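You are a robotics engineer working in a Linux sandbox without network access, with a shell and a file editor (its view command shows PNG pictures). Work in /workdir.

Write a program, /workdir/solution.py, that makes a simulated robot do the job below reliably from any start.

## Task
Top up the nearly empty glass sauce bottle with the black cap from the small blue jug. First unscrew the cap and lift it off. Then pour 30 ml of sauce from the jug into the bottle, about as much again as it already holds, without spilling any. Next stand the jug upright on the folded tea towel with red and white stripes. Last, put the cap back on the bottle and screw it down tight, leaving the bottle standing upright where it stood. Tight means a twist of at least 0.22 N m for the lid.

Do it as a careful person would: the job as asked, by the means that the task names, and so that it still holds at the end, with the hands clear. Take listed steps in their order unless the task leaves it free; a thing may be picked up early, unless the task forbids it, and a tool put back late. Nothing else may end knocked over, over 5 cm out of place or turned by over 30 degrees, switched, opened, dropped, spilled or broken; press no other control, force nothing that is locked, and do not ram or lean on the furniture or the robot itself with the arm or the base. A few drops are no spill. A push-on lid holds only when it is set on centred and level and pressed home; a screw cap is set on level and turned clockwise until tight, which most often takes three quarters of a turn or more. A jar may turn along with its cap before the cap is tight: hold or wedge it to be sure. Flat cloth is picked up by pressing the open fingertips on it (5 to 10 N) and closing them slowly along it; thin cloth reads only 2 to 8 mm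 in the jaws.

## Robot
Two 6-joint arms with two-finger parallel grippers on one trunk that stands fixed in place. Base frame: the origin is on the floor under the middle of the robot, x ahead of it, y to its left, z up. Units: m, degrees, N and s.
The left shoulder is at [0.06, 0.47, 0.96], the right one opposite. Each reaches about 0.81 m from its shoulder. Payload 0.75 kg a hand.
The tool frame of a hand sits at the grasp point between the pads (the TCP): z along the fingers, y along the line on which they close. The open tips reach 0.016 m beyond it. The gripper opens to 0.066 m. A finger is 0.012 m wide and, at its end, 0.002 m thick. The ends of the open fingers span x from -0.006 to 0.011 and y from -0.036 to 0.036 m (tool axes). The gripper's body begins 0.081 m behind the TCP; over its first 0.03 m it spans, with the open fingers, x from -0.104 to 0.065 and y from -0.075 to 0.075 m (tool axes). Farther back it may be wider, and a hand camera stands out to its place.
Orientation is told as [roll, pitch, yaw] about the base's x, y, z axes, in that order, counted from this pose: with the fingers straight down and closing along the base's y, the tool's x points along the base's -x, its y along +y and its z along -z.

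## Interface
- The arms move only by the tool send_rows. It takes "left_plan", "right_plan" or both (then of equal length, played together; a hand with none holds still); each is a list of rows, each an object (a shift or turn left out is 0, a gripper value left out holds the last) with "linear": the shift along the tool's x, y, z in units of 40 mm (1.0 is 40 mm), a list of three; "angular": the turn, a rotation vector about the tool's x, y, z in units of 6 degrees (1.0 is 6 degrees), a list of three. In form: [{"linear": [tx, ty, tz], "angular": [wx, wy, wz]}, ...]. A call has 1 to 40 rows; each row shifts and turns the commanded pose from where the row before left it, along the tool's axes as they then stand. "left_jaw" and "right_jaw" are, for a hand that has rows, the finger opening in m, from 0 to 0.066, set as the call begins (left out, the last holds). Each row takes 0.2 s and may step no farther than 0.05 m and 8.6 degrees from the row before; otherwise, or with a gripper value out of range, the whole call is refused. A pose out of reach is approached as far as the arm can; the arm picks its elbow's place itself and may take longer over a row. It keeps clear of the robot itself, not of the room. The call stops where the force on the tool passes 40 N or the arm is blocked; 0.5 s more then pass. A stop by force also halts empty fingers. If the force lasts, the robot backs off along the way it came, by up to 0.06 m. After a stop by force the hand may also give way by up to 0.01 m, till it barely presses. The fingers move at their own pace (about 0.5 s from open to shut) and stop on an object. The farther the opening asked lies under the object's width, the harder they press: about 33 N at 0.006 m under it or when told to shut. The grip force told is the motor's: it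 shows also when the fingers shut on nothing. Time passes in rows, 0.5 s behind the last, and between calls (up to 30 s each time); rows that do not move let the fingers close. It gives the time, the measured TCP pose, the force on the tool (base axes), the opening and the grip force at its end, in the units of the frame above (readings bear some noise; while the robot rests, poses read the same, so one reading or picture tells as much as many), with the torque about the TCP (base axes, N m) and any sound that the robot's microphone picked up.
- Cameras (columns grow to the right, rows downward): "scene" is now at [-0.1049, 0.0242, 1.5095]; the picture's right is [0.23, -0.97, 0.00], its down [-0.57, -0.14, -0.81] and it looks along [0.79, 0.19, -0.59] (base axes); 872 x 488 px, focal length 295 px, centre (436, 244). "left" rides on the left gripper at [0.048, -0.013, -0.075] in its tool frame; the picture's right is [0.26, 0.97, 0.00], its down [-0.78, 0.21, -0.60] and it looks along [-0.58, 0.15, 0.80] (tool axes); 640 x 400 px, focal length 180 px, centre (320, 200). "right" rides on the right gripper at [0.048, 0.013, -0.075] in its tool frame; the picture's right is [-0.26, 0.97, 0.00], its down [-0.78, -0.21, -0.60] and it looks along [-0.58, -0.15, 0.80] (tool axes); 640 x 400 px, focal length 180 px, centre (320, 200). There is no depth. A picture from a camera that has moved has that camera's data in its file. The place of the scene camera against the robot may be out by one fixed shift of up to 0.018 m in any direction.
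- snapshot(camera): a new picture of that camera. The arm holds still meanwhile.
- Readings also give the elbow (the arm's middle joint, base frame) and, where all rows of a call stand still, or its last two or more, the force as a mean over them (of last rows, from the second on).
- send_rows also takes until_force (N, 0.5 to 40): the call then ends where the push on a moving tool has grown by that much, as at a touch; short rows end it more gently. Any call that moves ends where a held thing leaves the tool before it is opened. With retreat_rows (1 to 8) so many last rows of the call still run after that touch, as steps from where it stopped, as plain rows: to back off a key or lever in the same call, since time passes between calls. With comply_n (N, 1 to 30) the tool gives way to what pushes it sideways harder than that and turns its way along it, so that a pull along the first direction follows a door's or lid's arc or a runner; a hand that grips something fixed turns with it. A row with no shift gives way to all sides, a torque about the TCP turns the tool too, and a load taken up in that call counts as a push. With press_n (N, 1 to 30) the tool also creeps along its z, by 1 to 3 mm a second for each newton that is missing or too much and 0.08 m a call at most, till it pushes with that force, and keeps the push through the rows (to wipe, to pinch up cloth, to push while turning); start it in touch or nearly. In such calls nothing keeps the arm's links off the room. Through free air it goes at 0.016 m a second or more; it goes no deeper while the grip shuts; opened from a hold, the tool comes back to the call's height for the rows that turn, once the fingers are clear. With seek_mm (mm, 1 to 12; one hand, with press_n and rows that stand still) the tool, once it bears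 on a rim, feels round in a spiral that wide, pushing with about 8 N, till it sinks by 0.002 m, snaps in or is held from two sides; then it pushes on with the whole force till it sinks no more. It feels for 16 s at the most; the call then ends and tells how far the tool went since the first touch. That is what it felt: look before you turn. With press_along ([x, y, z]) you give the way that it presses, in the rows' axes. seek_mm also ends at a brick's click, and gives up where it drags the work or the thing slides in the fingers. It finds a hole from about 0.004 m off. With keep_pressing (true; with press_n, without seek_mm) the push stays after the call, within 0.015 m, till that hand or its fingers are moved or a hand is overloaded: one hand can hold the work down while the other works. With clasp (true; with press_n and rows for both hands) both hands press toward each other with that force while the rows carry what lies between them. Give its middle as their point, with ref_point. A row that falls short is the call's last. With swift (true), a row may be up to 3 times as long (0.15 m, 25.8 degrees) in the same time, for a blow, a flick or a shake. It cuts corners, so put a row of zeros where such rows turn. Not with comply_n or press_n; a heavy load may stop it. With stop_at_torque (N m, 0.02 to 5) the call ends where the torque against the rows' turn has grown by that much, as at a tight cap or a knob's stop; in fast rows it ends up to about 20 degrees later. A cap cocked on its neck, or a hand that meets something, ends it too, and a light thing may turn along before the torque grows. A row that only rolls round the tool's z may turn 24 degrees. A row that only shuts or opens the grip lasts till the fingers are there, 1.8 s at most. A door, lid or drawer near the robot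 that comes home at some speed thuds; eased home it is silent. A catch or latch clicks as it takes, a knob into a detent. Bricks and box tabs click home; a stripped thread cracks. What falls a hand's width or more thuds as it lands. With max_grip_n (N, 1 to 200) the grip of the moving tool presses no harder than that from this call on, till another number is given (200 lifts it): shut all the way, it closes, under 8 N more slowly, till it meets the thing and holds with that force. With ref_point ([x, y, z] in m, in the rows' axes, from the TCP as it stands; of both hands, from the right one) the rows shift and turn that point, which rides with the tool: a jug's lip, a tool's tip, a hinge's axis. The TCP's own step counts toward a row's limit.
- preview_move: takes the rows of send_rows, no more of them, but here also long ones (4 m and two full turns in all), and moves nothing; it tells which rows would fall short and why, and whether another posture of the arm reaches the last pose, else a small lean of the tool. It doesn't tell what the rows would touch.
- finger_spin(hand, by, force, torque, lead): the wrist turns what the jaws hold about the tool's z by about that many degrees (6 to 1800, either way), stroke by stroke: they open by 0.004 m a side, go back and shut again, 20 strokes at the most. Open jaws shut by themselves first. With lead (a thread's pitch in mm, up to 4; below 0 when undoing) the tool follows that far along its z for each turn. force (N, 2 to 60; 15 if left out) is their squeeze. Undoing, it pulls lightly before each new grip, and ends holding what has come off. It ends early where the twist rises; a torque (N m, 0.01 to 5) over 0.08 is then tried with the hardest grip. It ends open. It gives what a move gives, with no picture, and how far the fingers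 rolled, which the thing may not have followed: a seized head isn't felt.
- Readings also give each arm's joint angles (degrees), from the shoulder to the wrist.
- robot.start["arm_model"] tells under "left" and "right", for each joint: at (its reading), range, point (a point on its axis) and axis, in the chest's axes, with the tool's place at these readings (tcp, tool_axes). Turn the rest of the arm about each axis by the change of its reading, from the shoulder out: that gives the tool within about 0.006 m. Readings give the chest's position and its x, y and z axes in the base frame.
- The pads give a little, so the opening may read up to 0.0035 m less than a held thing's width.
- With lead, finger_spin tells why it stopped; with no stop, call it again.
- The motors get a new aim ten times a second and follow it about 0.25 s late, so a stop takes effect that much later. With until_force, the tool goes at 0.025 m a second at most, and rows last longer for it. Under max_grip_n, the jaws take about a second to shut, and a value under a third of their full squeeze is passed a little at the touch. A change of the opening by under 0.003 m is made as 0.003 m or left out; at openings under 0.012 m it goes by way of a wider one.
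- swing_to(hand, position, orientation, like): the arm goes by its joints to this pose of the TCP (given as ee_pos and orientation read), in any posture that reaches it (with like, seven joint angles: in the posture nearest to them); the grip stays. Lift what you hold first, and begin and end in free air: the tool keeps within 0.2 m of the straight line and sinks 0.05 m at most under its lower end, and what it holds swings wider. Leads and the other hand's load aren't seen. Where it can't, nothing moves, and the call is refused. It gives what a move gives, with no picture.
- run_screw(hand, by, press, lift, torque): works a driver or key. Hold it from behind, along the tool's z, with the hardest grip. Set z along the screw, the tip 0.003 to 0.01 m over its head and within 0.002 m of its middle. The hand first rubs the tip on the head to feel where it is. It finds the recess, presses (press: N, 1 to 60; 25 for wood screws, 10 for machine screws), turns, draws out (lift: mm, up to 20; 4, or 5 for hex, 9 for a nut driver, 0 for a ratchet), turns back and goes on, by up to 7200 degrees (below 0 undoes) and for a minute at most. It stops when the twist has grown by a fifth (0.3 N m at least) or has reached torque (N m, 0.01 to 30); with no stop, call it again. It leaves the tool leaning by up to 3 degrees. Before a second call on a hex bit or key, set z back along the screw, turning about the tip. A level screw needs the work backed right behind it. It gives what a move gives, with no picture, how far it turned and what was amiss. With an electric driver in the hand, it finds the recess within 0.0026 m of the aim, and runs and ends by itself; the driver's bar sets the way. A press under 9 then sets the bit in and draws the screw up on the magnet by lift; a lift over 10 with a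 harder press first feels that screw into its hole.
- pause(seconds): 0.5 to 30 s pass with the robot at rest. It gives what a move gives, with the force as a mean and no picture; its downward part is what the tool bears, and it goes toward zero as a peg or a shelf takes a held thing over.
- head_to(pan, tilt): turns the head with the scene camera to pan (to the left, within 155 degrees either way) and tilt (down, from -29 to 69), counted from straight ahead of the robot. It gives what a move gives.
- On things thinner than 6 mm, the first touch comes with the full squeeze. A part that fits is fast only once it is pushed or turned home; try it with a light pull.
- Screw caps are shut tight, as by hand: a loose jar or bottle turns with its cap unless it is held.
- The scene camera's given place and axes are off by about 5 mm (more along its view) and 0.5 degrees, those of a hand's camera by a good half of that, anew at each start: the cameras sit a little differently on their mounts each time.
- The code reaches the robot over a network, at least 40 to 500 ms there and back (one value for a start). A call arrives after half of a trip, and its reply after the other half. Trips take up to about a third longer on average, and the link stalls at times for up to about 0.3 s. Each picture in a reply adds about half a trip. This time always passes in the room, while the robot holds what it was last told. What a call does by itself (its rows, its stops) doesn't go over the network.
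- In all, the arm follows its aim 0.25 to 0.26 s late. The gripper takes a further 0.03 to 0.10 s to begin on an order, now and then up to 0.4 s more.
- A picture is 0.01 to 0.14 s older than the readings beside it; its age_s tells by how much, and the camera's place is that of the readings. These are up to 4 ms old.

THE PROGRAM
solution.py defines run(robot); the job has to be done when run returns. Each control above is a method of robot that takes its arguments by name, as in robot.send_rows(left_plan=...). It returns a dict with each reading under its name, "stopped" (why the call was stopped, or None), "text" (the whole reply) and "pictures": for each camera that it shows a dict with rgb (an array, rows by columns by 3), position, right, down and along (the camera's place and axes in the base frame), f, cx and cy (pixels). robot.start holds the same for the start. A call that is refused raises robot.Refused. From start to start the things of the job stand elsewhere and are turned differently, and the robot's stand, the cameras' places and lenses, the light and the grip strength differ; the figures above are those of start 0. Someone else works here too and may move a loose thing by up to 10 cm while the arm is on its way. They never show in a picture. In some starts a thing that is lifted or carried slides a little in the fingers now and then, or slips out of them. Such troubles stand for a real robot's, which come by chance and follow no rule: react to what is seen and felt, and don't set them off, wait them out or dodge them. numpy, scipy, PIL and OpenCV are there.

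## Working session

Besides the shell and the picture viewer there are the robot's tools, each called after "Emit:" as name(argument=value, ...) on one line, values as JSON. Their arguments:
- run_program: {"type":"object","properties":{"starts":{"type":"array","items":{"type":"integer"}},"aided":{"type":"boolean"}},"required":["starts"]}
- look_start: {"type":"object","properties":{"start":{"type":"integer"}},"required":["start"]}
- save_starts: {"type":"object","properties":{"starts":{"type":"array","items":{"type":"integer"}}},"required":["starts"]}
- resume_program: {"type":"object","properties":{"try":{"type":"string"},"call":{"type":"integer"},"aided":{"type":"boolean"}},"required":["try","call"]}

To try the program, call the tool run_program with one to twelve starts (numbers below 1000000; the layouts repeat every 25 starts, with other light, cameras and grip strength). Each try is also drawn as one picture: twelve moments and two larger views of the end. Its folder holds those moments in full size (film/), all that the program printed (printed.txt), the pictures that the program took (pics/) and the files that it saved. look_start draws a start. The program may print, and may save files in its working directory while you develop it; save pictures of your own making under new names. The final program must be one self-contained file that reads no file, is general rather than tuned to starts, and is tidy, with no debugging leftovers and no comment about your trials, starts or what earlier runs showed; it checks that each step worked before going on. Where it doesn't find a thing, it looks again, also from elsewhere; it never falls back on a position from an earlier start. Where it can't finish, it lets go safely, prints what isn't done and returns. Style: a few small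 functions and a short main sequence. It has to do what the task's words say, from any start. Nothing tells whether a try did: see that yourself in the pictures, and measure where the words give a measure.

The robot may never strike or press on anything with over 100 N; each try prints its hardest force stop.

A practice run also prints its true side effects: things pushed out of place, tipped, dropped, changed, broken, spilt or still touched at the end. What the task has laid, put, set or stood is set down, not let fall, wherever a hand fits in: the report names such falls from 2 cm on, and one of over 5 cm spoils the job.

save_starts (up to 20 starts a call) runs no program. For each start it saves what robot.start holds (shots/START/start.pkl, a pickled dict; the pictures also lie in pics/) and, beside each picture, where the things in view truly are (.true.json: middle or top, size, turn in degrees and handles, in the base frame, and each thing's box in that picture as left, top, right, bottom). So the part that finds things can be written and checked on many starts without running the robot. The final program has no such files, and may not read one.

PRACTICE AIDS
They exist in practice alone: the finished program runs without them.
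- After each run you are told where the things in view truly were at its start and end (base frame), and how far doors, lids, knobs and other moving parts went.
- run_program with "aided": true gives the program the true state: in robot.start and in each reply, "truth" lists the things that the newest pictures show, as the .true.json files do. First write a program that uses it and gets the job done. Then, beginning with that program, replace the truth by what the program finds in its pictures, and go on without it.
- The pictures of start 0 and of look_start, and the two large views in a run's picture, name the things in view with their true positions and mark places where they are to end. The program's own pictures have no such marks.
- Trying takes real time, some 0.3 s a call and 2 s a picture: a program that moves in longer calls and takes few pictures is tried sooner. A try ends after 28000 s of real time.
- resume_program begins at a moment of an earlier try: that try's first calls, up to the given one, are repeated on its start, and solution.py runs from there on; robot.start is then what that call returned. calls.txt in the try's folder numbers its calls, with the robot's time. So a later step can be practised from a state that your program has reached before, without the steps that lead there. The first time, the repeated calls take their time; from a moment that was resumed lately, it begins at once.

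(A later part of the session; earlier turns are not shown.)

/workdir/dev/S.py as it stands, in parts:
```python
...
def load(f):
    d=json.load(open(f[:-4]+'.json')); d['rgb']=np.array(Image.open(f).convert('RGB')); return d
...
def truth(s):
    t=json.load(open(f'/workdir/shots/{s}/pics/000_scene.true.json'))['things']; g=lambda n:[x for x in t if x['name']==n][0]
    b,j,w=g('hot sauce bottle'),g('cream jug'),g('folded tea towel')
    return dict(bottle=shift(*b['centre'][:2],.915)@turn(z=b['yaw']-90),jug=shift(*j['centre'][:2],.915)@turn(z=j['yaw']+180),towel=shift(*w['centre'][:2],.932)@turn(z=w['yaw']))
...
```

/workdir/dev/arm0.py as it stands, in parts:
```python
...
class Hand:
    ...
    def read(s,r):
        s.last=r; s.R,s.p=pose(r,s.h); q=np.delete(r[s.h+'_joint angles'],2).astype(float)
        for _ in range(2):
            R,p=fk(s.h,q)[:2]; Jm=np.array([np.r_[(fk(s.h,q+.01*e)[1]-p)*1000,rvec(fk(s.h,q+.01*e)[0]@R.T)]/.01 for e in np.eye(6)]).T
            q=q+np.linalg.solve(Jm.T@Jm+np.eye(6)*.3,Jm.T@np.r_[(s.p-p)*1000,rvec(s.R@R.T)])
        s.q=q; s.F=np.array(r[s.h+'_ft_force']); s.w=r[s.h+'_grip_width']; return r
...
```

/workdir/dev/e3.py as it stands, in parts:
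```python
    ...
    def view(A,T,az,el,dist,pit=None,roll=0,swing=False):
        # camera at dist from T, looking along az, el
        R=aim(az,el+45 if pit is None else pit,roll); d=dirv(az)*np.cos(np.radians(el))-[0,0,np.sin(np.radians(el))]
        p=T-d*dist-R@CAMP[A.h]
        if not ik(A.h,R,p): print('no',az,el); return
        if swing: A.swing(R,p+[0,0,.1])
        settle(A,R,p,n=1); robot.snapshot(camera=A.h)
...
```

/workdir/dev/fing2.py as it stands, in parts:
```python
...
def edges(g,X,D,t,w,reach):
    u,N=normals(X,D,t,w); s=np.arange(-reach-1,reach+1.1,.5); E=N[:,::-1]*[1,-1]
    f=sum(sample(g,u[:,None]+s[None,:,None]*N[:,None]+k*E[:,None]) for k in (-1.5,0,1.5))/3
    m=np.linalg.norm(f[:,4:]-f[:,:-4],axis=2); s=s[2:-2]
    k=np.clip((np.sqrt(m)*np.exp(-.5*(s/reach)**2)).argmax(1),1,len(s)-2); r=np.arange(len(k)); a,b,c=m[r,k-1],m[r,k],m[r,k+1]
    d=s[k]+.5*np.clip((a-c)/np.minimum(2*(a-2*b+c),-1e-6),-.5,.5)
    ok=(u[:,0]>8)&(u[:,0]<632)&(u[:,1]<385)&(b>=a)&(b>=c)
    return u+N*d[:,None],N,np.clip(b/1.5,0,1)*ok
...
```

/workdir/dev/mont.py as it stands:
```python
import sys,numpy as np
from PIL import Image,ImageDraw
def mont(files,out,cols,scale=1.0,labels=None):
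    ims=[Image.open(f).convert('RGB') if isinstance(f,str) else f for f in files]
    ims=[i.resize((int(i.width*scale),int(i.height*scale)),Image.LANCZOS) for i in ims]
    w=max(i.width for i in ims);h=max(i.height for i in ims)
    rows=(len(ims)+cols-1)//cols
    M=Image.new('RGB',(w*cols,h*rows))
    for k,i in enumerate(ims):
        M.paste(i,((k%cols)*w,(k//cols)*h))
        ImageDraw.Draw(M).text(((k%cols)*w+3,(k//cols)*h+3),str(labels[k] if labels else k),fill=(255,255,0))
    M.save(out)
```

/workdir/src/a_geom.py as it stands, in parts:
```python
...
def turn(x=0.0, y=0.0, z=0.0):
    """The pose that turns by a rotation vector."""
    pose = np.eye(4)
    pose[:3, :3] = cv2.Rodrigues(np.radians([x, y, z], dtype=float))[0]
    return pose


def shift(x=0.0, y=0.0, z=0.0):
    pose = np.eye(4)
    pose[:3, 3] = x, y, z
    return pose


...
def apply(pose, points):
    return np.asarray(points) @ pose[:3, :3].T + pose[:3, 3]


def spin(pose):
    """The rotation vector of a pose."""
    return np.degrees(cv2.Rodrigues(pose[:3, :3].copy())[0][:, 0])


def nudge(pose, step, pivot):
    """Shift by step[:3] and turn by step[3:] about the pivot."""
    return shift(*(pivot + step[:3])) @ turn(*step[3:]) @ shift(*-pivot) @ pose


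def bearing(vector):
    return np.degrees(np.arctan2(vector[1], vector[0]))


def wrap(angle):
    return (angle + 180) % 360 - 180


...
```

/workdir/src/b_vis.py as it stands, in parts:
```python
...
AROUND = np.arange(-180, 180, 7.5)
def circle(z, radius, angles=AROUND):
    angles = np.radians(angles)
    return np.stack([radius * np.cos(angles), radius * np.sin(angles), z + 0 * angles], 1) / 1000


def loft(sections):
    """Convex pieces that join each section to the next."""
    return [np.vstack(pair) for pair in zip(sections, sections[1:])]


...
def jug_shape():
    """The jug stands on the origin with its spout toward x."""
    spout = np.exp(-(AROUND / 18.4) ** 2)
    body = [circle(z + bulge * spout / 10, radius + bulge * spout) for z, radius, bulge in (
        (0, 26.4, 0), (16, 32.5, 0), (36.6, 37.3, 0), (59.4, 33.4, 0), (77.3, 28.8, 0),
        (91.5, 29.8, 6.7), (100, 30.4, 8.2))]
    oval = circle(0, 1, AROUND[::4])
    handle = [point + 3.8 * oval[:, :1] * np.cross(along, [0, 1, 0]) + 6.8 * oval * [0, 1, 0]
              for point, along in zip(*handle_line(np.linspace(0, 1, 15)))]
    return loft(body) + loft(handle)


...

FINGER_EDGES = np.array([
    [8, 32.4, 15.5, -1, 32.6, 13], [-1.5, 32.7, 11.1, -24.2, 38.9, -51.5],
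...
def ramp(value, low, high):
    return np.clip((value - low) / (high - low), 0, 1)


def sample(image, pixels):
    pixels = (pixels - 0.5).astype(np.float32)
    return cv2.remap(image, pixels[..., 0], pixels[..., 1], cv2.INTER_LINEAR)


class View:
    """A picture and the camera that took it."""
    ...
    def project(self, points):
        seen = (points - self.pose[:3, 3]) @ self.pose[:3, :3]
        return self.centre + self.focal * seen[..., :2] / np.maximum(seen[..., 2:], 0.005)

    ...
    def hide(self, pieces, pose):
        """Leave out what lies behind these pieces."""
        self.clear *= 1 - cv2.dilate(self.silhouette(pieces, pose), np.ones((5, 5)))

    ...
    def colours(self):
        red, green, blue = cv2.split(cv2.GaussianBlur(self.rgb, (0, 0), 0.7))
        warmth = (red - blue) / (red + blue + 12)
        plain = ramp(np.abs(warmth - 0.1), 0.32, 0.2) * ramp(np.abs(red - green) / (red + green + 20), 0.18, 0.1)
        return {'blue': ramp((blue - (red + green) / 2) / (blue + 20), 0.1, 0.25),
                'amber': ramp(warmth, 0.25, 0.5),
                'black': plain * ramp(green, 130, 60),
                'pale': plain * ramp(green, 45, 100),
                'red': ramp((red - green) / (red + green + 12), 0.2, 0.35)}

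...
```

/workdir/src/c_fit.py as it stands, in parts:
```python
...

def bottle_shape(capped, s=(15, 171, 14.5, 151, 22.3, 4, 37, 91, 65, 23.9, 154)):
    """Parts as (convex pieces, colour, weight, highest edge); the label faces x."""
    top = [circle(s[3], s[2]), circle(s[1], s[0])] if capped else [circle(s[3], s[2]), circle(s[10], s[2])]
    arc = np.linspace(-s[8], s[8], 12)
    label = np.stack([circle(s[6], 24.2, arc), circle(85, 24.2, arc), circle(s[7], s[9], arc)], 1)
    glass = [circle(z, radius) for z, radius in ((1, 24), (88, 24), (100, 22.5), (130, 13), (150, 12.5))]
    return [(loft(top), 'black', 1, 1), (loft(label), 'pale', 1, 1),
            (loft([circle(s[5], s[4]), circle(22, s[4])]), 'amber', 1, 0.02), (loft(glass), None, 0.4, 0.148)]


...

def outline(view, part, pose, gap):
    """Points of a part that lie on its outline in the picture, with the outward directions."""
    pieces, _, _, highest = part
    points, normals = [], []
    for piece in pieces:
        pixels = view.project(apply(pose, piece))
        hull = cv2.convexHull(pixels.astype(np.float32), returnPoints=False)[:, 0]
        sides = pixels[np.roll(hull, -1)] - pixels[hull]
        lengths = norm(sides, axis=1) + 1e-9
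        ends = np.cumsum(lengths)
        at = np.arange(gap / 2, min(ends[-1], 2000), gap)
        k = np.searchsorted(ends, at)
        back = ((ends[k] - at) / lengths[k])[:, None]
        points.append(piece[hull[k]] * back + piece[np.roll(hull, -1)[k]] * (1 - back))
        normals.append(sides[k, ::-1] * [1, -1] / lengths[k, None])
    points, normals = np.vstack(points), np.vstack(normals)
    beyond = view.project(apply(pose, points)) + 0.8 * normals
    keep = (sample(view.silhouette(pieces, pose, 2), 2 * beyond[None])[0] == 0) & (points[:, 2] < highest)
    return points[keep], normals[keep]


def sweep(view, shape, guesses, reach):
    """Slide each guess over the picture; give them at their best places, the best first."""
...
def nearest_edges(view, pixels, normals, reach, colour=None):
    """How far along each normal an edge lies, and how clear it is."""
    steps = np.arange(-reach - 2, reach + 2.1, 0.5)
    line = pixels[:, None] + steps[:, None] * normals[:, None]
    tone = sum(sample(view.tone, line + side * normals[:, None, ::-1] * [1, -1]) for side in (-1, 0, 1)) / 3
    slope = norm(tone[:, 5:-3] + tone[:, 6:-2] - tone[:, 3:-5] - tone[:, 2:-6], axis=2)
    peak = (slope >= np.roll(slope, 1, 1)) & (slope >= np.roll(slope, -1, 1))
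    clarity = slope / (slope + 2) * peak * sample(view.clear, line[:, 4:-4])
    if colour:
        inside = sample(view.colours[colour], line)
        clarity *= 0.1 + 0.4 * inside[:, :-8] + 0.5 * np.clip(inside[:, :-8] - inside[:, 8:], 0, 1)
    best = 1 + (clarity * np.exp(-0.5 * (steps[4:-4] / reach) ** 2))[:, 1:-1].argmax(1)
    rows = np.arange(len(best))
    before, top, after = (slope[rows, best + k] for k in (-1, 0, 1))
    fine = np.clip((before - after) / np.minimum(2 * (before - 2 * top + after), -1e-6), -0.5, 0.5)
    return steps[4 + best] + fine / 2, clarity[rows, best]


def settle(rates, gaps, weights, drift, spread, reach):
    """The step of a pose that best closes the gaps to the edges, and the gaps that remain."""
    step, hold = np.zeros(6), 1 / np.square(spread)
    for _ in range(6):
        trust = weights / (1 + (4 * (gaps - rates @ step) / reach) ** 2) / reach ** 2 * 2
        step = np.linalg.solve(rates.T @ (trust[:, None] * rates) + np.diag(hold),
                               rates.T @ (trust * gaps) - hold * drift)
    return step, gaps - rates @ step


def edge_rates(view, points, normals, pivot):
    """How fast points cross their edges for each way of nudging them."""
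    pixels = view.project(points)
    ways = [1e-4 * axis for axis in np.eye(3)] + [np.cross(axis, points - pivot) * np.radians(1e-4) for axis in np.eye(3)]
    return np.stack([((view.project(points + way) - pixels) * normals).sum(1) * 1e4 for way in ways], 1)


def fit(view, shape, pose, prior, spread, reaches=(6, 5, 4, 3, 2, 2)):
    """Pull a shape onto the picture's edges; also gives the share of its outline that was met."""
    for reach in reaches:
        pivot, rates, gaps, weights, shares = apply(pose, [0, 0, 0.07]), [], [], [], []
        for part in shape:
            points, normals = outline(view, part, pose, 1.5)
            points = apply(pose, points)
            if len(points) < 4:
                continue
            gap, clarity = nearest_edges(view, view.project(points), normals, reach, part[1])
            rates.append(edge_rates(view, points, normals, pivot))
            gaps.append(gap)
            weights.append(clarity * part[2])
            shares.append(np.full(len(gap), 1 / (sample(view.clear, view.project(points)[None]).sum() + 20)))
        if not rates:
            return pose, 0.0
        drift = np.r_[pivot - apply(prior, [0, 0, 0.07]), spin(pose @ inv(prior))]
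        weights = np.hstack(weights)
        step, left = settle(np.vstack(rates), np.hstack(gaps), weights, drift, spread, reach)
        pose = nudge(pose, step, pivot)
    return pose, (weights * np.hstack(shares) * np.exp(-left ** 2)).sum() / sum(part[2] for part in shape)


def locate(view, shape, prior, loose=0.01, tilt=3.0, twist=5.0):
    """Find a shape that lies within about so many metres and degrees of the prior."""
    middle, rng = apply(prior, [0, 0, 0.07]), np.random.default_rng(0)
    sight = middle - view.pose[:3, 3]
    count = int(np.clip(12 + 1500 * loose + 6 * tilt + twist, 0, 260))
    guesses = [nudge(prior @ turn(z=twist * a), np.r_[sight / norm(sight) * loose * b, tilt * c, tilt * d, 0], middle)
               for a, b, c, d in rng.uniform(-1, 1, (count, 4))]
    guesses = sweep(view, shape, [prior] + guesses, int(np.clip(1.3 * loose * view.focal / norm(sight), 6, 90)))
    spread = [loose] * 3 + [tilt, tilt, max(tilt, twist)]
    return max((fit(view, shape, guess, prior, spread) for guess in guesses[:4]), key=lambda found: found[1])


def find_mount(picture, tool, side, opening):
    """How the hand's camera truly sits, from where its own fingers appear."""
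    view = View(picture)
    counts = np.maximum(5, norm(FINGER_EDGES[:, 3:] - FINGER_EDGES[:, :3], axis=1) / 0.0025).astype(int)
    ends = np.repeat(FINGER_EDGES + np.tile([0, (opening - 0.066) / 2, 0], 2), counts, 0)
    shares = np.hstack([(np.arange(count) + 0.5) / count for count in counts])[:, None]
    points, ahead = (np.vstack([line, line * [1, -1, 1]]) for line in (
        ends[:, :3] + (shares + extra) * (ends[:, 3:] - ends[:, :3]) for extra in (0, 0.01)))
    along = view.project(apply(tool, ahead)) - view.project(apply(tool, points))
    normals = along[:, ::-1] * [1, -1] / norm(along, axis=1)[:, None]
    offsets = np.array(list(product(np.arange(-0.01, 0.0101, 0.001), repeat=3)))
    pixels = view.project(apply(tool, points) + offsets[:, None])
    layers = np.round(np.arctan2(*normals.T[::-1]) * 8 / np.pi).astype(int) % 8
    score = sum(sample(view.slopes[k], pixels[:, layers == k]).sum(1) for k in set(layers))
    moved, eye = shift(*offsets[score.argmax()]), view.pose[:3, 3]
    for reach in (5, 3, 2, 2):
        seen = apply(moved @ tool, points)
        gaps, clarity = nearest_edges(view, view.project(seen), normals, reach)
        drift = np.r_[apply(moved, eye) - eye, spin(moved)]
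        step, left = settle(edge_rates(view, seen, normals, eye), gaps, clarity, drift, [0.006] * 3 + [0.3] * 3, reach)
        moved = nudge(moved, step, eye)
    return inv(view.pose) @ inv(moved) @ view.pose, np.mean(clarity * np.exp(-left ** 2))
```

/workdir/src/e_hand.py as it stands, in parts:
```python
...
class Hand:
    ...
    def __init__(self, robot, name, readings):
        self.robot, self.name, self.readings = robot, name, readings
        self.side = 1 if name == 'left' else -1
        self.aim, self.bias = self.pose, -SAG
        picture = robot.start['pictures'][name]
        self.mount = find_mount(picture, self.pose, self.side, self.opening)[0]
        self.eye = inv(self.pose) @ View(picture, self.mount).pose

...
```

View /tmp/a.png

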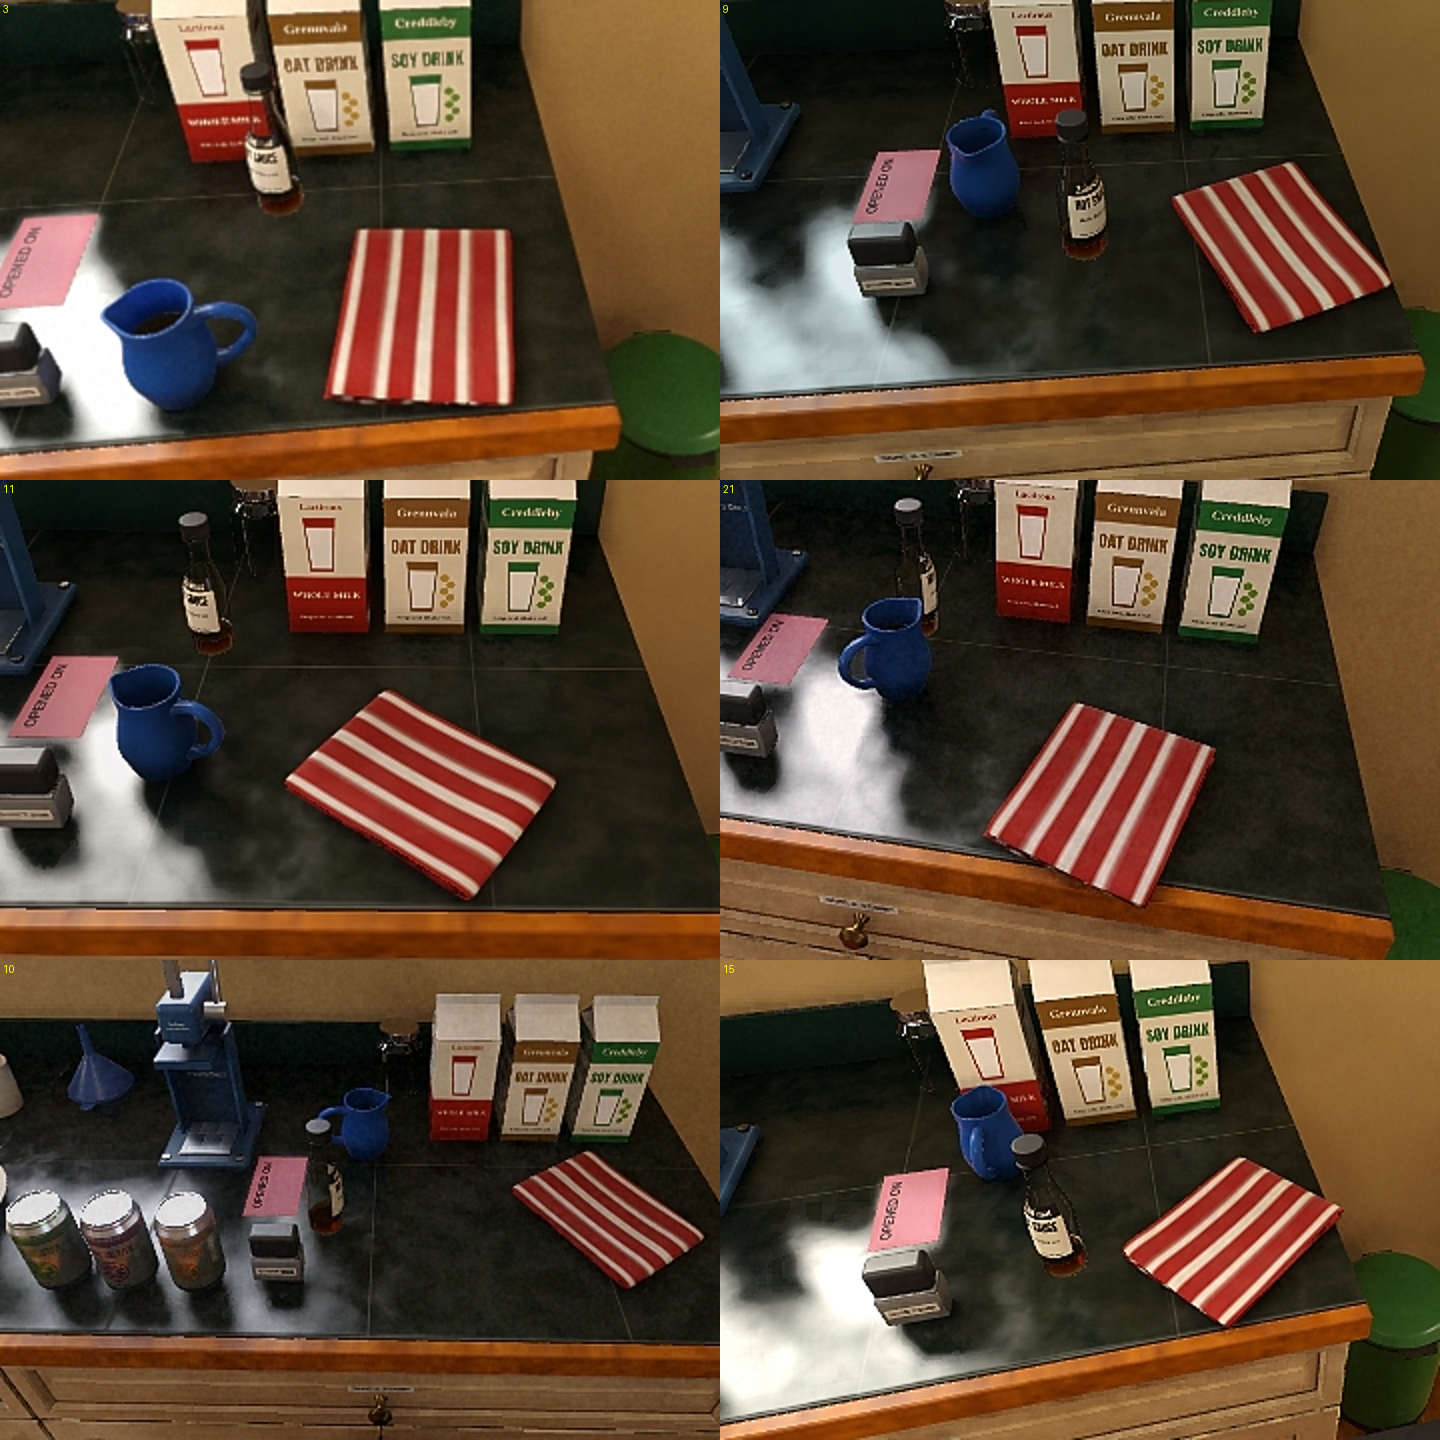

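```bash
cd /workdir; python3 - <<'E'
import re
s=open('src/c_fit.py').read()
a=s.index('def bottle_shape'); b=s.index('def outline')
s=s[:a]+'''def bottle_shape(capped=True, level=24, up=(0, 0, 1)):
    """Parts as (convex pieces, colour, weight, highest edge); the label faces x."""
    band = lambda angles, *rims: loft(np.stack([circle(z, radius, angles) for z, radius in rims], 1))
    ring = band(np.arange(-180, 181, 20), (150.5, 14.5), (150.5, 12), (152.1, 14.5), (152.1, 12))
    arc, surface = np.linspace(-76.5, 76.5, 9), circle(level, 22)
    surface[:, 2] -= surface[:, :2] @ up[:2] / up[2]
    glass = [circle(z, radius) for z, radius in ((0.9, 24), (84, 24), (109.7, 19.8), (133.8, 11.9), (150, 12.2))]
    return [(ring + CAP * capped, 'black', 1, 1), (loft([circle(4.1, 22), surface]), 'amber', 1, 1),
            (loft(glass), None, 0.5, 0.148), (band(arc, (37.5, 24.1), (90.6, 24.1)), 'pale', 1, 1)]


CAP = loft([circle(155.8, 14.6), circle(171, 14.5)])
JUG, BOTTLE = [(jug_shape(), 'blue', 1, 1)], bottle_shape()


'''+s[b:]
open('src/c_fit.py','w').write(s)
s=open('src/b_vis.py').read()
s=s.replace("""'pale': plain * ramp(green, 45, 100),
                'red': ramp((red - green) / (red + green + 12), 0.2, 0.35)}""","""'pale': plain * ramp(green, 45, 100)}""")
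open('src/b_vis.py','w').write(s)
E
cat > src/d_scene.py <<'E'
# ---------------------------------------------------------------- the counter

COUNTER, CELL = 0.915, 0.005
GRID = np.stack(np.mgrid[0.2:0.9:CELL, -0.6:0.7:CELL, COUNTER:1], -1)[:, :, 0]


def grounded(view, pose, level=COUNTER):
    """Slide a pose along the line of sight till it stands on the level."""
    sight = apply(pose, [0, 0, 0.07]) - view.pose[:3, 3]
    return shift(*sight * (level - pose[2, 3]) / sight[2]) @ pose


def search(view, shape, region=((0.3, 0.76), (-0.35, 0.46)), step=0.09):
    """Where a shape stands on the counter, and how well it fits there."""
    places = product(*(np.arange(low, high, step) for low, high in region))
    guesses = [shift(x, y, COUNTER) @ turn(z=yaw) for x, y in places for yaw in range(0, 360, 45)]
    picks = []
    for pose in sweep(view, shape, guesses, int(step * view.focal))[:60]:
        pose = grounded(view, pose)
        if sum(norm((pose - other)[:3, 3]) < 0.04 for other in picks) < 3 and len(picks) < 12:
            picks.append(pose)
    found = [fit(view, shape, pose, pose, [0.02, 0.02, 0.003, 0.5, 0.5, 30], (4, 3, 3, 2, 2)) for pose in picks]
    return sorted(found, key=lambda entry: -entry[1])
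E
cd dev; cat > tscene.py <<'E'
from S import *
import sys,time
for s in eval(sys.argv[1]):
    v=View(load(f'/workdir/shots/{s}/pics/000_scene.png')); t=truth(s); out=[s,round(v.focal)]
    for n,sh in (('bottle',BOTTLE),('jug',JUG)):
        t0=time.time(); F=search(v,sh); e=[norm((T-t[n])[:2,3]) for T,q in F]; T,q=F[0]
        out+=[n,((T-t[n])[:2,3]*1000).round(),'yaw %4.0f q %.2f good %.2f bad %.2f t %.1f'%(wrap(bearing(T[:3,0])-bearing(t[n][:3,0])),q,max([q for (T,q),d in zip(F,e) if d<.04]+[0]),max([q for (T,q),d in zip(F,e) if d>=.04]+[0]),time.time()-t0)]
    print(*out,flush=True)
E
(python3 tscene.py "range(0,20)" > /tmp/o1 & python3 tscene.py "range(20,40)" > /tmp/o2; wait); cat /tmp/o1 /tmp/o2
```

```text
0 295 bottle [ 345. -154.] yaw   52 q 0.21 good 0.21 bad 0.21 t 3.3 jug [-2. -7.] yaw    0 q 0.57 good 0.57 bad 0.24 t 1.4
1 406 bottle [-17.   4.] yaw   -7 q 0.43 good 0.43 bad 0.22 t 2.5 jug [6. 2.] yaw    1 q 0.59 good 0.59 bad 0.17 t 1.4
2 349 bottle [-20.   6.] yaw    3 q 0.32 good 0.32 bad 0.22 t 2.8 jug [-3.  5.] yaw    0 q 0.56 good 0.56 bad 0.23 t 1.6
3 402 bottle [ 3. 14.] yaw    2 q 0.33 good 0.33 bad 0.21 t 2.7 jug [-1. 27.] yaw    3 q 0.56 good 0.56 bad 0.17 t 1.8
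4 316 bottle [-4. -6.] yaw   -3 q 0.29 good 0.29 bad 0.21 t 3.0 jug [ -6. -22.] yaw   -0 q 0.44 good 0.44 bad 0.18 t 1.7
5 314 bottle [-26.  -2.] yaw   10 q 0.33 good 0.33 bad 0.23 t 3.0 jug [-5. -9.] yaw -160 q 0.42 good 0.42 bad 0.20 t 1.7
6 360 bottle [-8.  1.] yaw   -5 q 0.36 good 0.36 bad 0.22 t 3.0 jug [-19.  10.] yaw   27 q 0.49 good 0.49 bad 0.19 t 1.7
7 300 bottle [-6. 15.] yaw   -4 q 0.43 good 0.43 bad 0.23 t 2.2 jug [13. 15.] yaw   -2 q 0.58 good 0.58 bad 0.19 t 1.3
8 341 bottle [-17.  11.] yaw   -2 q 0.34 good 0.34 bad 0.19 t 3.1 jug [ 3. 15.] yaw  176 q 0.42 good 0.42 bad 0.20 t 1.4
9 387 bottle [-5.  7.] yaw    4 q 0.35 good 0.35 bad 0.24 t 2.5 jug [-22.   9.] yaw   -0 q 0.62 good 0.62 bad 0.19 t 1.5
10 291 bottle [-11.  -4.] yaw    5 q 0.29 good 0.29 bad 0.22 t 2.4 jug [ -7. -20.] yaw   81 q 0.43 good 0.43 bad 0.27 t 1.3
11 399 bottle [1. 8.] yaw   -4 q 0.34 good 0.34 bad 0.23 t 2.4 jug [10. 24.] yaw  -24 q 0.49 good 0.49 bad 0.19 t 1.5
12 386 bottle [-15. -15.] yaw    2 q 0.32 good 0.32 bad 0.21 t 2.4 jug [  6. -17.] yaw    1 q 0.58 good 0.58 bad 0.20 t 1.3
13 321 bottle [13. -2.] yaw   -3 q 0.31 good 0.31 bad 0.23 t 2.5 jug [32. -1.] yaw    1 q 0.56 good 0.56 bad 0.21 t 1.5
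14 319 bottle [-10.  -2.] yaw    5 q 0.27 good 0.27 bad 0.21 t 2.7 jug [2. 3.] yaw  -13 q 0.55 good 0.55 bad 0.24 t 1.7
15 348 bottle [-5. -6.] yaw   -9 q 0.35 good 0.35 bad 0.23 t 3.2 jug [  5. -11.] yaw    8 q 0.50 good 0.50 bad 0.16 t 2.1
16 379 bottle [-23.   7.] yaw  -44 q 0.32 good 0.32 bad 0.23 t 3.5 jug [-14. -14.] yaw   -0 q 0.55 good 0.55 bad 0.16 t 2.1
17 397 bottle [ 1. -2.] yaw   -5 q 0.36 good 0.36 bad 0.23 t 3.7 jug [18. -4.] yaw    1 q 0.62 good 0.62 bad 0.15 t 2.3
18 294 bottle [-1. -5.] yaw    2 q 0.35 good 0.35 bad 0.22 t 3.7 jug [15. -6.] yaw   -2 q 0.53 good 0.53 bad 0.24 t 1.5
19 381 bottle [14.  2.] yaw    6 q 0.29 good 0.29 bad 0.20 t 2.4 jug [32. 15.] yaw    3 q 0.52 good 0.52 bad 0.18 t 1.4
20 313 bottle [-13. -15.] yaw    2 q 0.29 good 0.29 bad 0.21 t 3.7 jug [  4. -28.] yaw   -1 q 0.51 good 0.51 bad 0.25 t 1.8
21 395 bottle [  94. -162.] yaw   34 q 0.24 good 0.00 bad 0.24 t 3.4 jug [  1. -20.] yaw    0 q 0.58 good 0.58 bad 0.21 t 1.8
22 357 bottle [-8. -1.] yaw    2 q 0.32 good 0.32 bad 0.21 t 3.4 jug [-20.  -4.] yaw    2 q 0.56 good 0.56 bad 0.22 t 1.8
23 334 bottle [-19.   4.] yaw   -7 q 0.33 good 0.33 bad 0.21 t 2.4 jug [4. 0.] yaw   -0 q 0.56 good 0.56 bad 0.18 t 1.3
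24 382 bottle [-13.  -3.] yaw   -1 q 0.35 good 0.35 bad 0.21 t 2.4 jug [ 9. -6.] yaw    1 q 0.52 good 0.52 bad 0.21 t 1.4
25 359 bottle [-28.  -6.] yaw    6 q 0.32 good 0.32 bad 0.23 t 2.4 jug [-5. -8.] yaw    1 q 0.61 good 0.61 bad 0.21 t 1.3
26 375 bottle [-17.  -3.] yaw   -6 q 0.43 good 0.43 bad 0.23 t 2.4 jug [ 6. -3.] yaw   -0 q 0.59 good 0.59 bad 0.05 t 1.4
27 352 bottle [2. 2.] yaw    5 q 0.32 good 0.32 bad 0.23 t 3.2 jug [16.  0.] yaw    2 q 0.60 good 0.60 bad 0.21 t 2.1
28 291 bottle [-9.  0.] yaw   -3 q 0.34 good 0.34 bad 0.22 t 3.6 jug [-9. 15.] yaw    1 q 0.56 good 0.56 bad 0.21 t 2.1
29 310 bottle [-8. -6.] yaw    4 q 0.33 good 0.33 bad 0.23 t 3.7 jug [ -7. -22.] yaw    1 q 0.46 good 0.46 bad 0.26 t 1.9
30 292 bottle [  7. -12.] yaw  -10 q 0.29 good 0.29 bad 0.22 t 2.4 jug [ 25. -19.] yaw   -0 q 0.48 good 0.48 bad 0.20 t 1.5
31 344 bottle [4. 8.] yaw   -1 q 0.35 good 0.35 bad 0.22 t 3.0 jug [-16.  15.] yaw   33 q 0.39 good 0.39 bad 0.04 t 1.8
32 342 bottle [-26.   4.] yaw   -6 q 0.41 good 0.41 bad 0.24 t 3.1 jug [-7.  4.] yaw   -0 q 0.60 good 0.60 bad 0.19 t 1.8
33 386 bottle [-14. -14.] yaw   -7 q 0.39 good 0.39 bad 0.23 t 2.7 jug [  1. -12.] yaw   -8 q 0.45 good 0.45 bad 0.17 t 1.6
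34 325 bottle [-22.  -4.] yaw    3 q 0.28 good 0.28 bad 0.22 t 2.8 jug [-41.  -5.] yaw   -1 q 0.60 good 0.00 bad 0.60 t 1.5
35 299 bottle [-5.  1.] yaw    3 q 0.30 good 0.30 bad 0.21 t 2.4 jug [ -5. -15.] yaw   69 q 0.46 good 0.46 bad 0.25 t 1.7
36 364 bottle [-11.  -6.] yaw   -5 q 0.35 good 0.35 bad 0.22 t 2.8 jug [-1. 11.] yaw  -30 q 0.50 good 0.50 bad 0.18 t 1.8
37 390 bottle [ -7. -13.] yaw    3 q 0.32 good 0.32 bad 0.22 t 2.8 jug [ 13. -16.] yaw    1 q 0.60 good 0.60 bad 0.22 t 1.5
38 297 bottle [ -5. -12.] yaw    1 q 0.30 good 0.30 bad 0.21 t 2.8 jug [ 15. -12.] yaw    1 q 0.57 good 0.57 bad 0.26 t 1.9
39 402 bottle [-13.   2.] yaw    3 q 0.27 good 0.27 bad 0.21 t 3.7 jug [-1.  7.] yaw   -3 q 0.57 good 0.57 bad 0.20 t 2.0
```

```bash
cd /workdir/dev; cat > /tmp/v.py <<'E'
import sys; sys.path.insert(0,'/workdir/dev')
from S import *
ims=[]
for s in (0,21,14,39,34,10,4,16):
    v=View(load(f'/workdir/shots/{s}/pics/000_scene.png')); t=truth(s); c=v.project(apply(t['bottle'],[0,0,.08])).astype(int); sl=np.s_[c[1]-40:c[1]+40,c[0]-22:c[0]+22]
    col=np.dstack([v.colours[k] for k in ('amber','pale','black')])*255
    ims+=[Image.fromarray(a[sl].astype(np.uint8)).resize((176,320),Image.NEAREST) for a in (v.rgb,col)]
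mont(ims,'/tmp/a.png',8)
E
python3 /tmp/v.py
```

```text
(no output)
```

View /tmp/a.png

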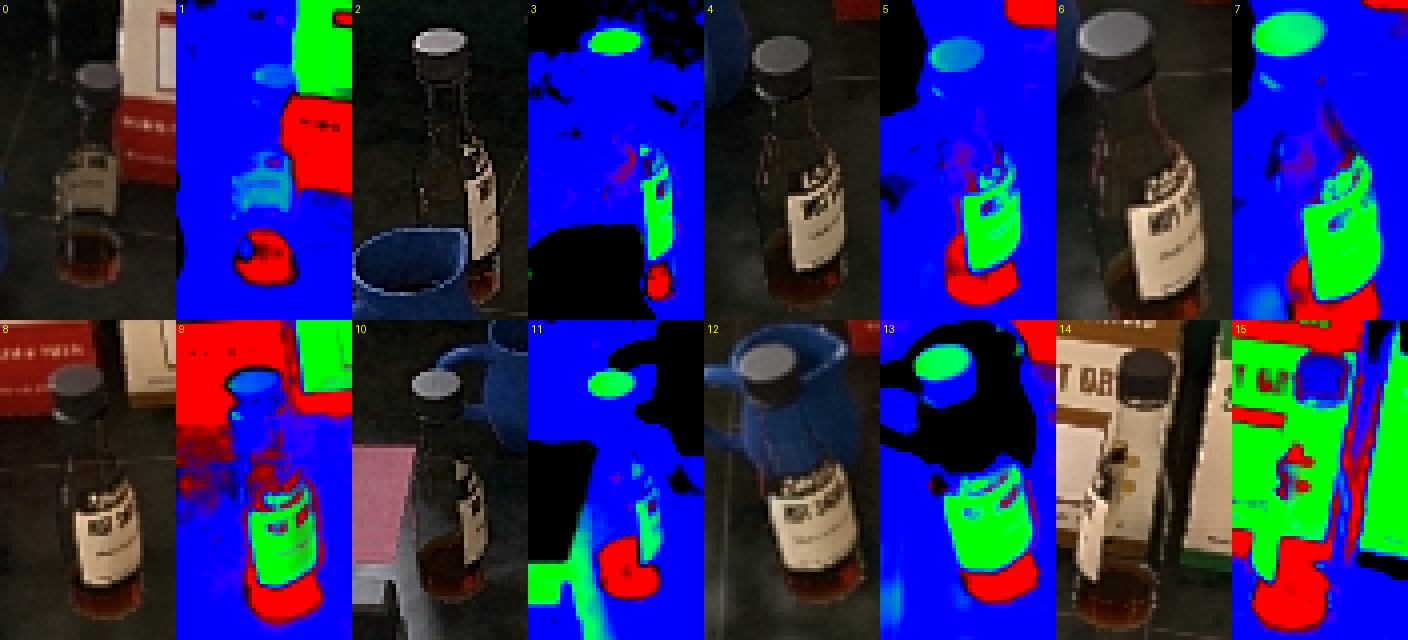

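```bash
cd /workdir; python3 - <<'E'
s=open('src/c_fit.py').read()
s=s.replace("""JUG, BOTTLE = [(jug_shape(), 'blue', 1, 1)], bottle_shape()""","""JUG = [(JUG_BODY + JUG_HANDLE, 'blue', 1, 1), ([JUG_BODY[-1][len(AROUND):]], None, 0.4, 1), (JUG_HANDLE[2:-2], None, 0.3, 1)]
BOTTLE = bottle_shape() + [([circle(171, 14.3)], None, 1, 1)]""")
a=s.index('def fit('); b=s.index('def locate')
s=s[:a]+'''def fit(views, shape, pose, prior, spread, reaches=(6, 5, 4, 3, 2, 2)):
    """Pull a shape onto the pictures' edges; also gives how much of each part's outline was met, on average."""
    for reach in reaches:
        pivot, seen = apply(pose, [0, 0, 0.07]), []
        for view, part in product(views, shape):
            points, normals = outline(view, part, pose, 1.5)
            points = apply(pose, points)
            shown = sample(view.clear, view.project(points)[None]).sum() if len(points) else 0
            if shown > 4:
                gaps, clarity = nearest_edges(view, view.project(points), normals, reach, part[1])
                seen.append((edge_rates(view, points, normals, pivot), gaps, clarity, part[2], shown))
        if not seen:
            return pose, 0.0
        rates, gaps, clarities, weights, shown = zip(*seen)
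        drift = np.r_[pivot - apply(prior, [0, 0, 0.07]), spin(pose @ inv(prior))]
        step = settle(np.vstack(rates), np.hstack(gaps), np.hstack([*map(np.multiply, clarities, weights)]), drift, spread, reach)
        pose = nudge(pose, step, pivot)
    met = [clarity @ np.exp(-(gap - rate @ step) ** 2) / (count + 10) for rate, gap, clarity, _, count in seen]
    fit.met=np.round(met,2)
    return pose, np.exp(np.average(np.log(np.add(met, 0.03)), weights=weights))


'''+s[b:]
s=s.replace('''    """The step of a pose that best closes the gaps to the edges, and the gaps that remain."""''','''    """The step of a pose that best closes the gaps to the edges."""''').replace("    return step, gaps - rates @ step\n","    return step\n")
s=s.replace("step, left = settle(edge_rates(view, seen","step = settle(edge_rates(view, seen").replace("return inv(view.pose) @ inv(moved) @ view.pose, np.mean(clarity * np.exp(-left ** 2))","return inv(view.pose) @ inv(moved) @ view.pose")
s=s.replace("fit(view, shape, guess, prior, spread)","fit([view], shape, guess, prior, spread)")
open('src/c_fit.py','w').write(s)
s=open('src/b_vis.py').read()
s=s.replace("    return loft(body) + loft(handle)\n","    return loft(body), loft(handle)\n").replace("FINGER_EDGES = ","JUG_BODY, JUG_HANDLE = jug_shape()\nFINGER_EDGES = ")
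open('src/b_vis.py','w').write(s)
s=open('src/e_hand.py').read()
s=s.replace("self.side, self.opening)[0]","self.side, self.opening)")
open('src/e_hand.py','w').write(s)
s=open('src/d_scene.py').read()
s=s.replace("""    found = [fit(view, shape, pose, pose, [0.02, 0.02, 0.003, 0.5, 0.5, 30], (4, 3, 3, 2, 2)) for pose in picks]
""","""    found = [(*fit([view], shape, pose, pose, [0.02, 0.02, 1e-4, 0.05, 0.05, 30], (4, 3, 3, 2, 2)),fit.met) for pose in picks]
""")
open('src/d_scene.py','w').write(s)
E
cd dev; cat > tscene.py <<'E'
from S import *
import sys,time
for s in eval(sys.argv[1]):
    v=View(load(f'/workdir/shots/{s}/pics/000_scene.png')); t=truth(s); out=[s]
    for n,sh in (('jug',JUG),('bottle',BOTTLE)):
        F=search(v,sh); G=[f for f in F if norm((f[0]-t[n])[:2,3])<.045]; B=[f for f in F if norm((f[0]-t[n])[:2,3])>=.045]; T,q=F[0][:2]
        out+=[n,((T-t[n])[:2,3]*1000).round(),'yaw %4.0f'%wrap(bearing(T[:3,0])-bearing(t[n][:3,0]))]+['%.2f %s'%(X[0][1],X[0][2] if n=='bottle' else '') if X else '-' for X in (G,B)]
        if n=='jug': v.hide(JUG_BODY,T); del v.slopes
    print(*out,flush=True)
E
(python3 tscene.py "range(0,20)" > /tmp/o1 & python3 tscene.py "range(20,40)" > /tmp/o2; wait); cat /tmp/o1 /tmp/o2
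```

```text
0 jug [-1. -7.] yaw   -1 0.57  0.24  bottle [-26.  -4.] yaw    2 0.32 [0.28 0.21 0.34 0.21 0.5 ] 0.22 [0.03 0.12 0.35 0.48 0.32]
1 jug [3. 1.] yaw    1 0.57  0.16  bottle [-21.   3.] yaw   -7 0.50 [0.52 0.31 0.46 0.61 0.49] 0.21 [0.04 0.1  0.38 0.48 0.32]
2 jug [-2.  5.] yaw    0 0.59  0.25  bottle [-21.   7.] yaw    3 0.42 [0.31 0.25 0.36 0.51 0.57] 0.24 [0.04 0.19 0.36 0.5  0.31]
3 jug [-1. 27.] yaw    3 0.56  0.13  bottle [ 1. 13.] yaw    2 0.36 [0.26 0.17 0.48 0.57 0.4 ] 0.19 [0.17 0.11 0.18 0.18 0.21]
4 jug [ -4. -22.] yaw    0 0.50  0.26  bottle [ 221. -215.] yaw    4 - 0.21 [0.03 0.12 0.34 0.48 0.3 ]
5 jug [-5. -9.] yaw -160 0.46  0.20  bottle [-27.  -2.] yaw    9 0.42 [0.49 0.36 0.5  0.26 0.46] 0.21 [0.03 0.13 0.39 0.49 0.26]
6 jug [-20.  10.] yaw   26 0.51  0.22  bottle [-10.   0.] yaw   -5 0.45 [0.24 0.37 0.44 0.65 0.52] 0.25 [0.04 0.3  0.41 0.31 0.34]
7 jug [15. 16.] yaw   -0 0.59  0.16  bottle [-6. 14.] yaw   -4 0.53 [0.59 0.39 0.47 0.54 0.53] 0.24 [0.17 0.18 0.26 0.23 0.26]
8 jug [ 1. 14.] yaw  -12 0.46  0.23  bottle [-16.  11.] yaw   -2 0.34 [0.18 0.22 0.41 0.63 0.32] 0.21 [0.02 0.14 0.33 0.54 0.27]
9 jug [-20.   9.] yaw   -0 0.62  0.15  bottle [-5.  7.] yaw    4 0.45 [0.4  0.27 0.37 0.53 0.57] 0.22 [0.02 0.14 0.35 0.53 0.3 ]
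10 jug [ -5. -20.] yaw -107 0.44  0.34  bottle [-12.  -4.] yaw    5 0.41 [0.24 0.36 0.48 0.36 0.6 ] 0.21 [0.03 0.13 0.39 0.5  0.27]
11 jug [11. 24.] yaw  153 0.49  0.16  bottle [3. 8.] yaw   -4 0.41 [0.2  0.25 0.4  0.65 0.58] 0.22 [0.03 0.14 0.37 0.5  0.27]
12 jug [  5. -17.] yaw    0 0.58  0.25  bottle [-14. -14.] yaw    3 0.40 [0.28 0.22 0.34 0.55 0.54] 0.20 [0.02 0.12 0.34 0.52 0.28]
13 jug [34. -0.] yaw    1 0.59  0.25  bottle [14. -2.] yaw    0 0.42 [0.36 0.34 0.42 0.37 0.5 ] 0.24 [0.12 0.08 0.31 0.4  0.34]
14 jug [3. 3.] yaw  -13 0.52  0.30  bottle [-14.  -2.] yaw    6 0.36 [0.25 0.16 0.35 0.48 0.57] 0.22 [0.03 0.11 0.37 0.51 0.37]
15 jug [  7. -11.] yaw    0 0.53  0.20  bottle [-6. -7.] yaw   -9 0.34 [0.16 0.27 0.35 0.65 0.32] 0.22 [0.03 0.13 0.39 0.53 0.26]
16 jug [-14. -14.] yaw    0 0.58  0.22  bottle [-25.   6.] yaw  -44 0.41 [0.36 0.32 0.45 0.4  0.42] 0.22 [0.02 0.17 0.35 0.43 0.31]
17 jug [16. -4.] yaw    1 0.61  0.22  bottle [-0. -2.] yaw   -6 0.43 [0.26 0.39 0.4  0.49 0.48] 0.23 [0.03 0.18 0.4  0.53 0.25]
18 jug [18. -6.] yaw   -1 0.54  0.24  bottle [-4. -5.] yaw    2 0.44 [0.42 0.21 0.45 0.57 0.49] 0.21 [0.02 0.15 0.35 0.48 0.27]
19 jug [32. 15.] yaw    2 0.54  0.23  bottle [13.  3.] yaw  -14 0.39 [0.22 0.33 0.27 0.45 0.57] 0.21 [0.02 0.11 0.36 0.51 0.3 ]
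20 jug [  5. -28.] yaw   -0 0.54  0.29  bottle [-13. -15.] yaw    2 0.39 [0.21 0.26 0.44 0.5  0.5 ] 0.21 [0.03 0.1  0.32 0.46 0.35]
21 jug [  1. -21.] yaw    0 0.63  0.15  bottle [-20. -13.] yaw   -2 0.35 [0.19 0.15 0.43 0.47 0.63] 0.22 [0.03 0.14 0.38 0.53 0.29]
22 jug [-21.  -5.] yaw    2 0.53  0.27  bottle [-9. -1.] yaw    2 0.39 [0.25 0.28 0.35 0.59 0.41] 0.20 [0.03 0.1  0.32 0.49 0.31]
23 jug [ 2. -0.] yaw   -0 0.56  0.26  bottle [-22.   4.] yaw   -8 0.44 [0.31 0.35 0.36 0.44 0.59] 0.20 [0.03 0.24 0.35 0.29 0.19]
24 jug [ 8. -6.] yaw    0 0.56  0.24  bottle [-14.  -4.] yaw   -1 0.44 [0.23 0.33 0.35 0.64 0.58] 0.19 [0.02 0.1  0.33 0.5  0.25]
25 jug [-8. -9.] yaw    1 0.60  0.23  bottle [-30.  -6.] yaw    5 0.42 [0.24 0.41 0.39 0.37 0.61] 0.22 [0.03 0.13 0.39 0.51 0.31]
26 jug [ 7. -2.] yaw   -1 0.61  0.26  bottle [-16.  -3.] yaw   -6 0.52 [0.5  0.34 0.47 0.62 0.55] 0.21 [0.03 0.16 0.36 0.43 0.3 ]
27 jug [16.  0.] yaw    0 0.64  0.34  bottle [-2.  2.] yaw    7 0.43 [0.27 0.28 0.41 0.56 0.58] 0.23 [0.03 0.16 0.41 0.52 0.31]
28 jug [-8. 15.] yaw    1 0.56  0.25  bottle [-13.  -1.] yaw   -5 0.42 [0.43 0.19 0.43 0.6  0.42] 0.22 [0.03 0.13 0.36 0.5  0.33]
29 jug [ -5. -22.] yaw    1 0.52  0.30  bottle [ 233. -220.] yaw   57 - 0.22 [0.03 0.15 0.39 0.53 0.28]
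30 jug [ 24. -19.] yaw -163 0.48  0.21  bottle [  7. -13.] yaw  -15 0.38 [0.39 0.3  0.45 0.27 0.44] 0.23 [0.03 0.16 0.35 0.52 0.3 ]
31 jug [-17.  15.] yaw -152 0.38  0.15  bottle [2. 7.] yaw   -2 0.41 [0.3  0.2  0.46 0.63 0.52] 0.23 [0.05 0.24 0.38 0.27 0.31]
32 jug [-5.  4.] yaw   -0 0.63  0.22  bottle [-27.   4.] yaw   -6 0.51 [0.53 0.41 0.46 0.48 0.52] 0.24 [0.18 0.17 0.25 0.24 0.27]
33 jug [  2. -12.] yaw  -12 0.47  0.15  bottle [-15. -14.] yaw   -7 0.40 [0.25 0.28 0.45 0.65 0.35] 0.22 [0.04 0.13 0.35 0.43 0.34]
34 jug [-40.  -5.] yaw   -1 0.59  0.15  bottle [-22.  -4.] yaw    4 0.38 [0.27 0.24 0.35 0.46 0.47] 0.20 [0.03 0.11 0.32 0.48 0.27]
35 jug [ -6. -15.] yaw   72 0.40  0.30  bottle [-7.  0.] yaw    3 0.40 [0.16 0.36 0.42 0.48 0.58] 0.23 [0.03 0.15 0.37 0.49 0.38]
36 jug [-0. 11.] yaw  153 0.50  0.16  bottle [-9. -6.] yaw   -5 0.43 [0.27 0.22 0.41 0.67 0.59] 0.23 [0.03 0.14 0.37 0.49 0.32]
37 jug [ 13. -16.] yaw   -0 0.60  0.23  bottle [ -7. -12.] yaw    3 0.38 [0.21 0.26 0.37 0.6  0.46] 0.19 [0.03 0.07 0.35 0.46 0.32]
38 jug [ 16. -11.] yaw    0 0.60  0.34  bottle [ -4. -12.] yaw    0 0.40 [0.27 0.34 0.41 0.44 0.46] 0.22 [0.03 0.14 0.37 0.52 0.29]
39 jug [1. 8.] yaw  -11 0.48  0.25  bottle [-17.   2.] yaw    4 0.34 [0.2  0.12 0.34 0.58 0.57] 0.22 [0.03 0.13 0.33 0.51 0.31]
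```

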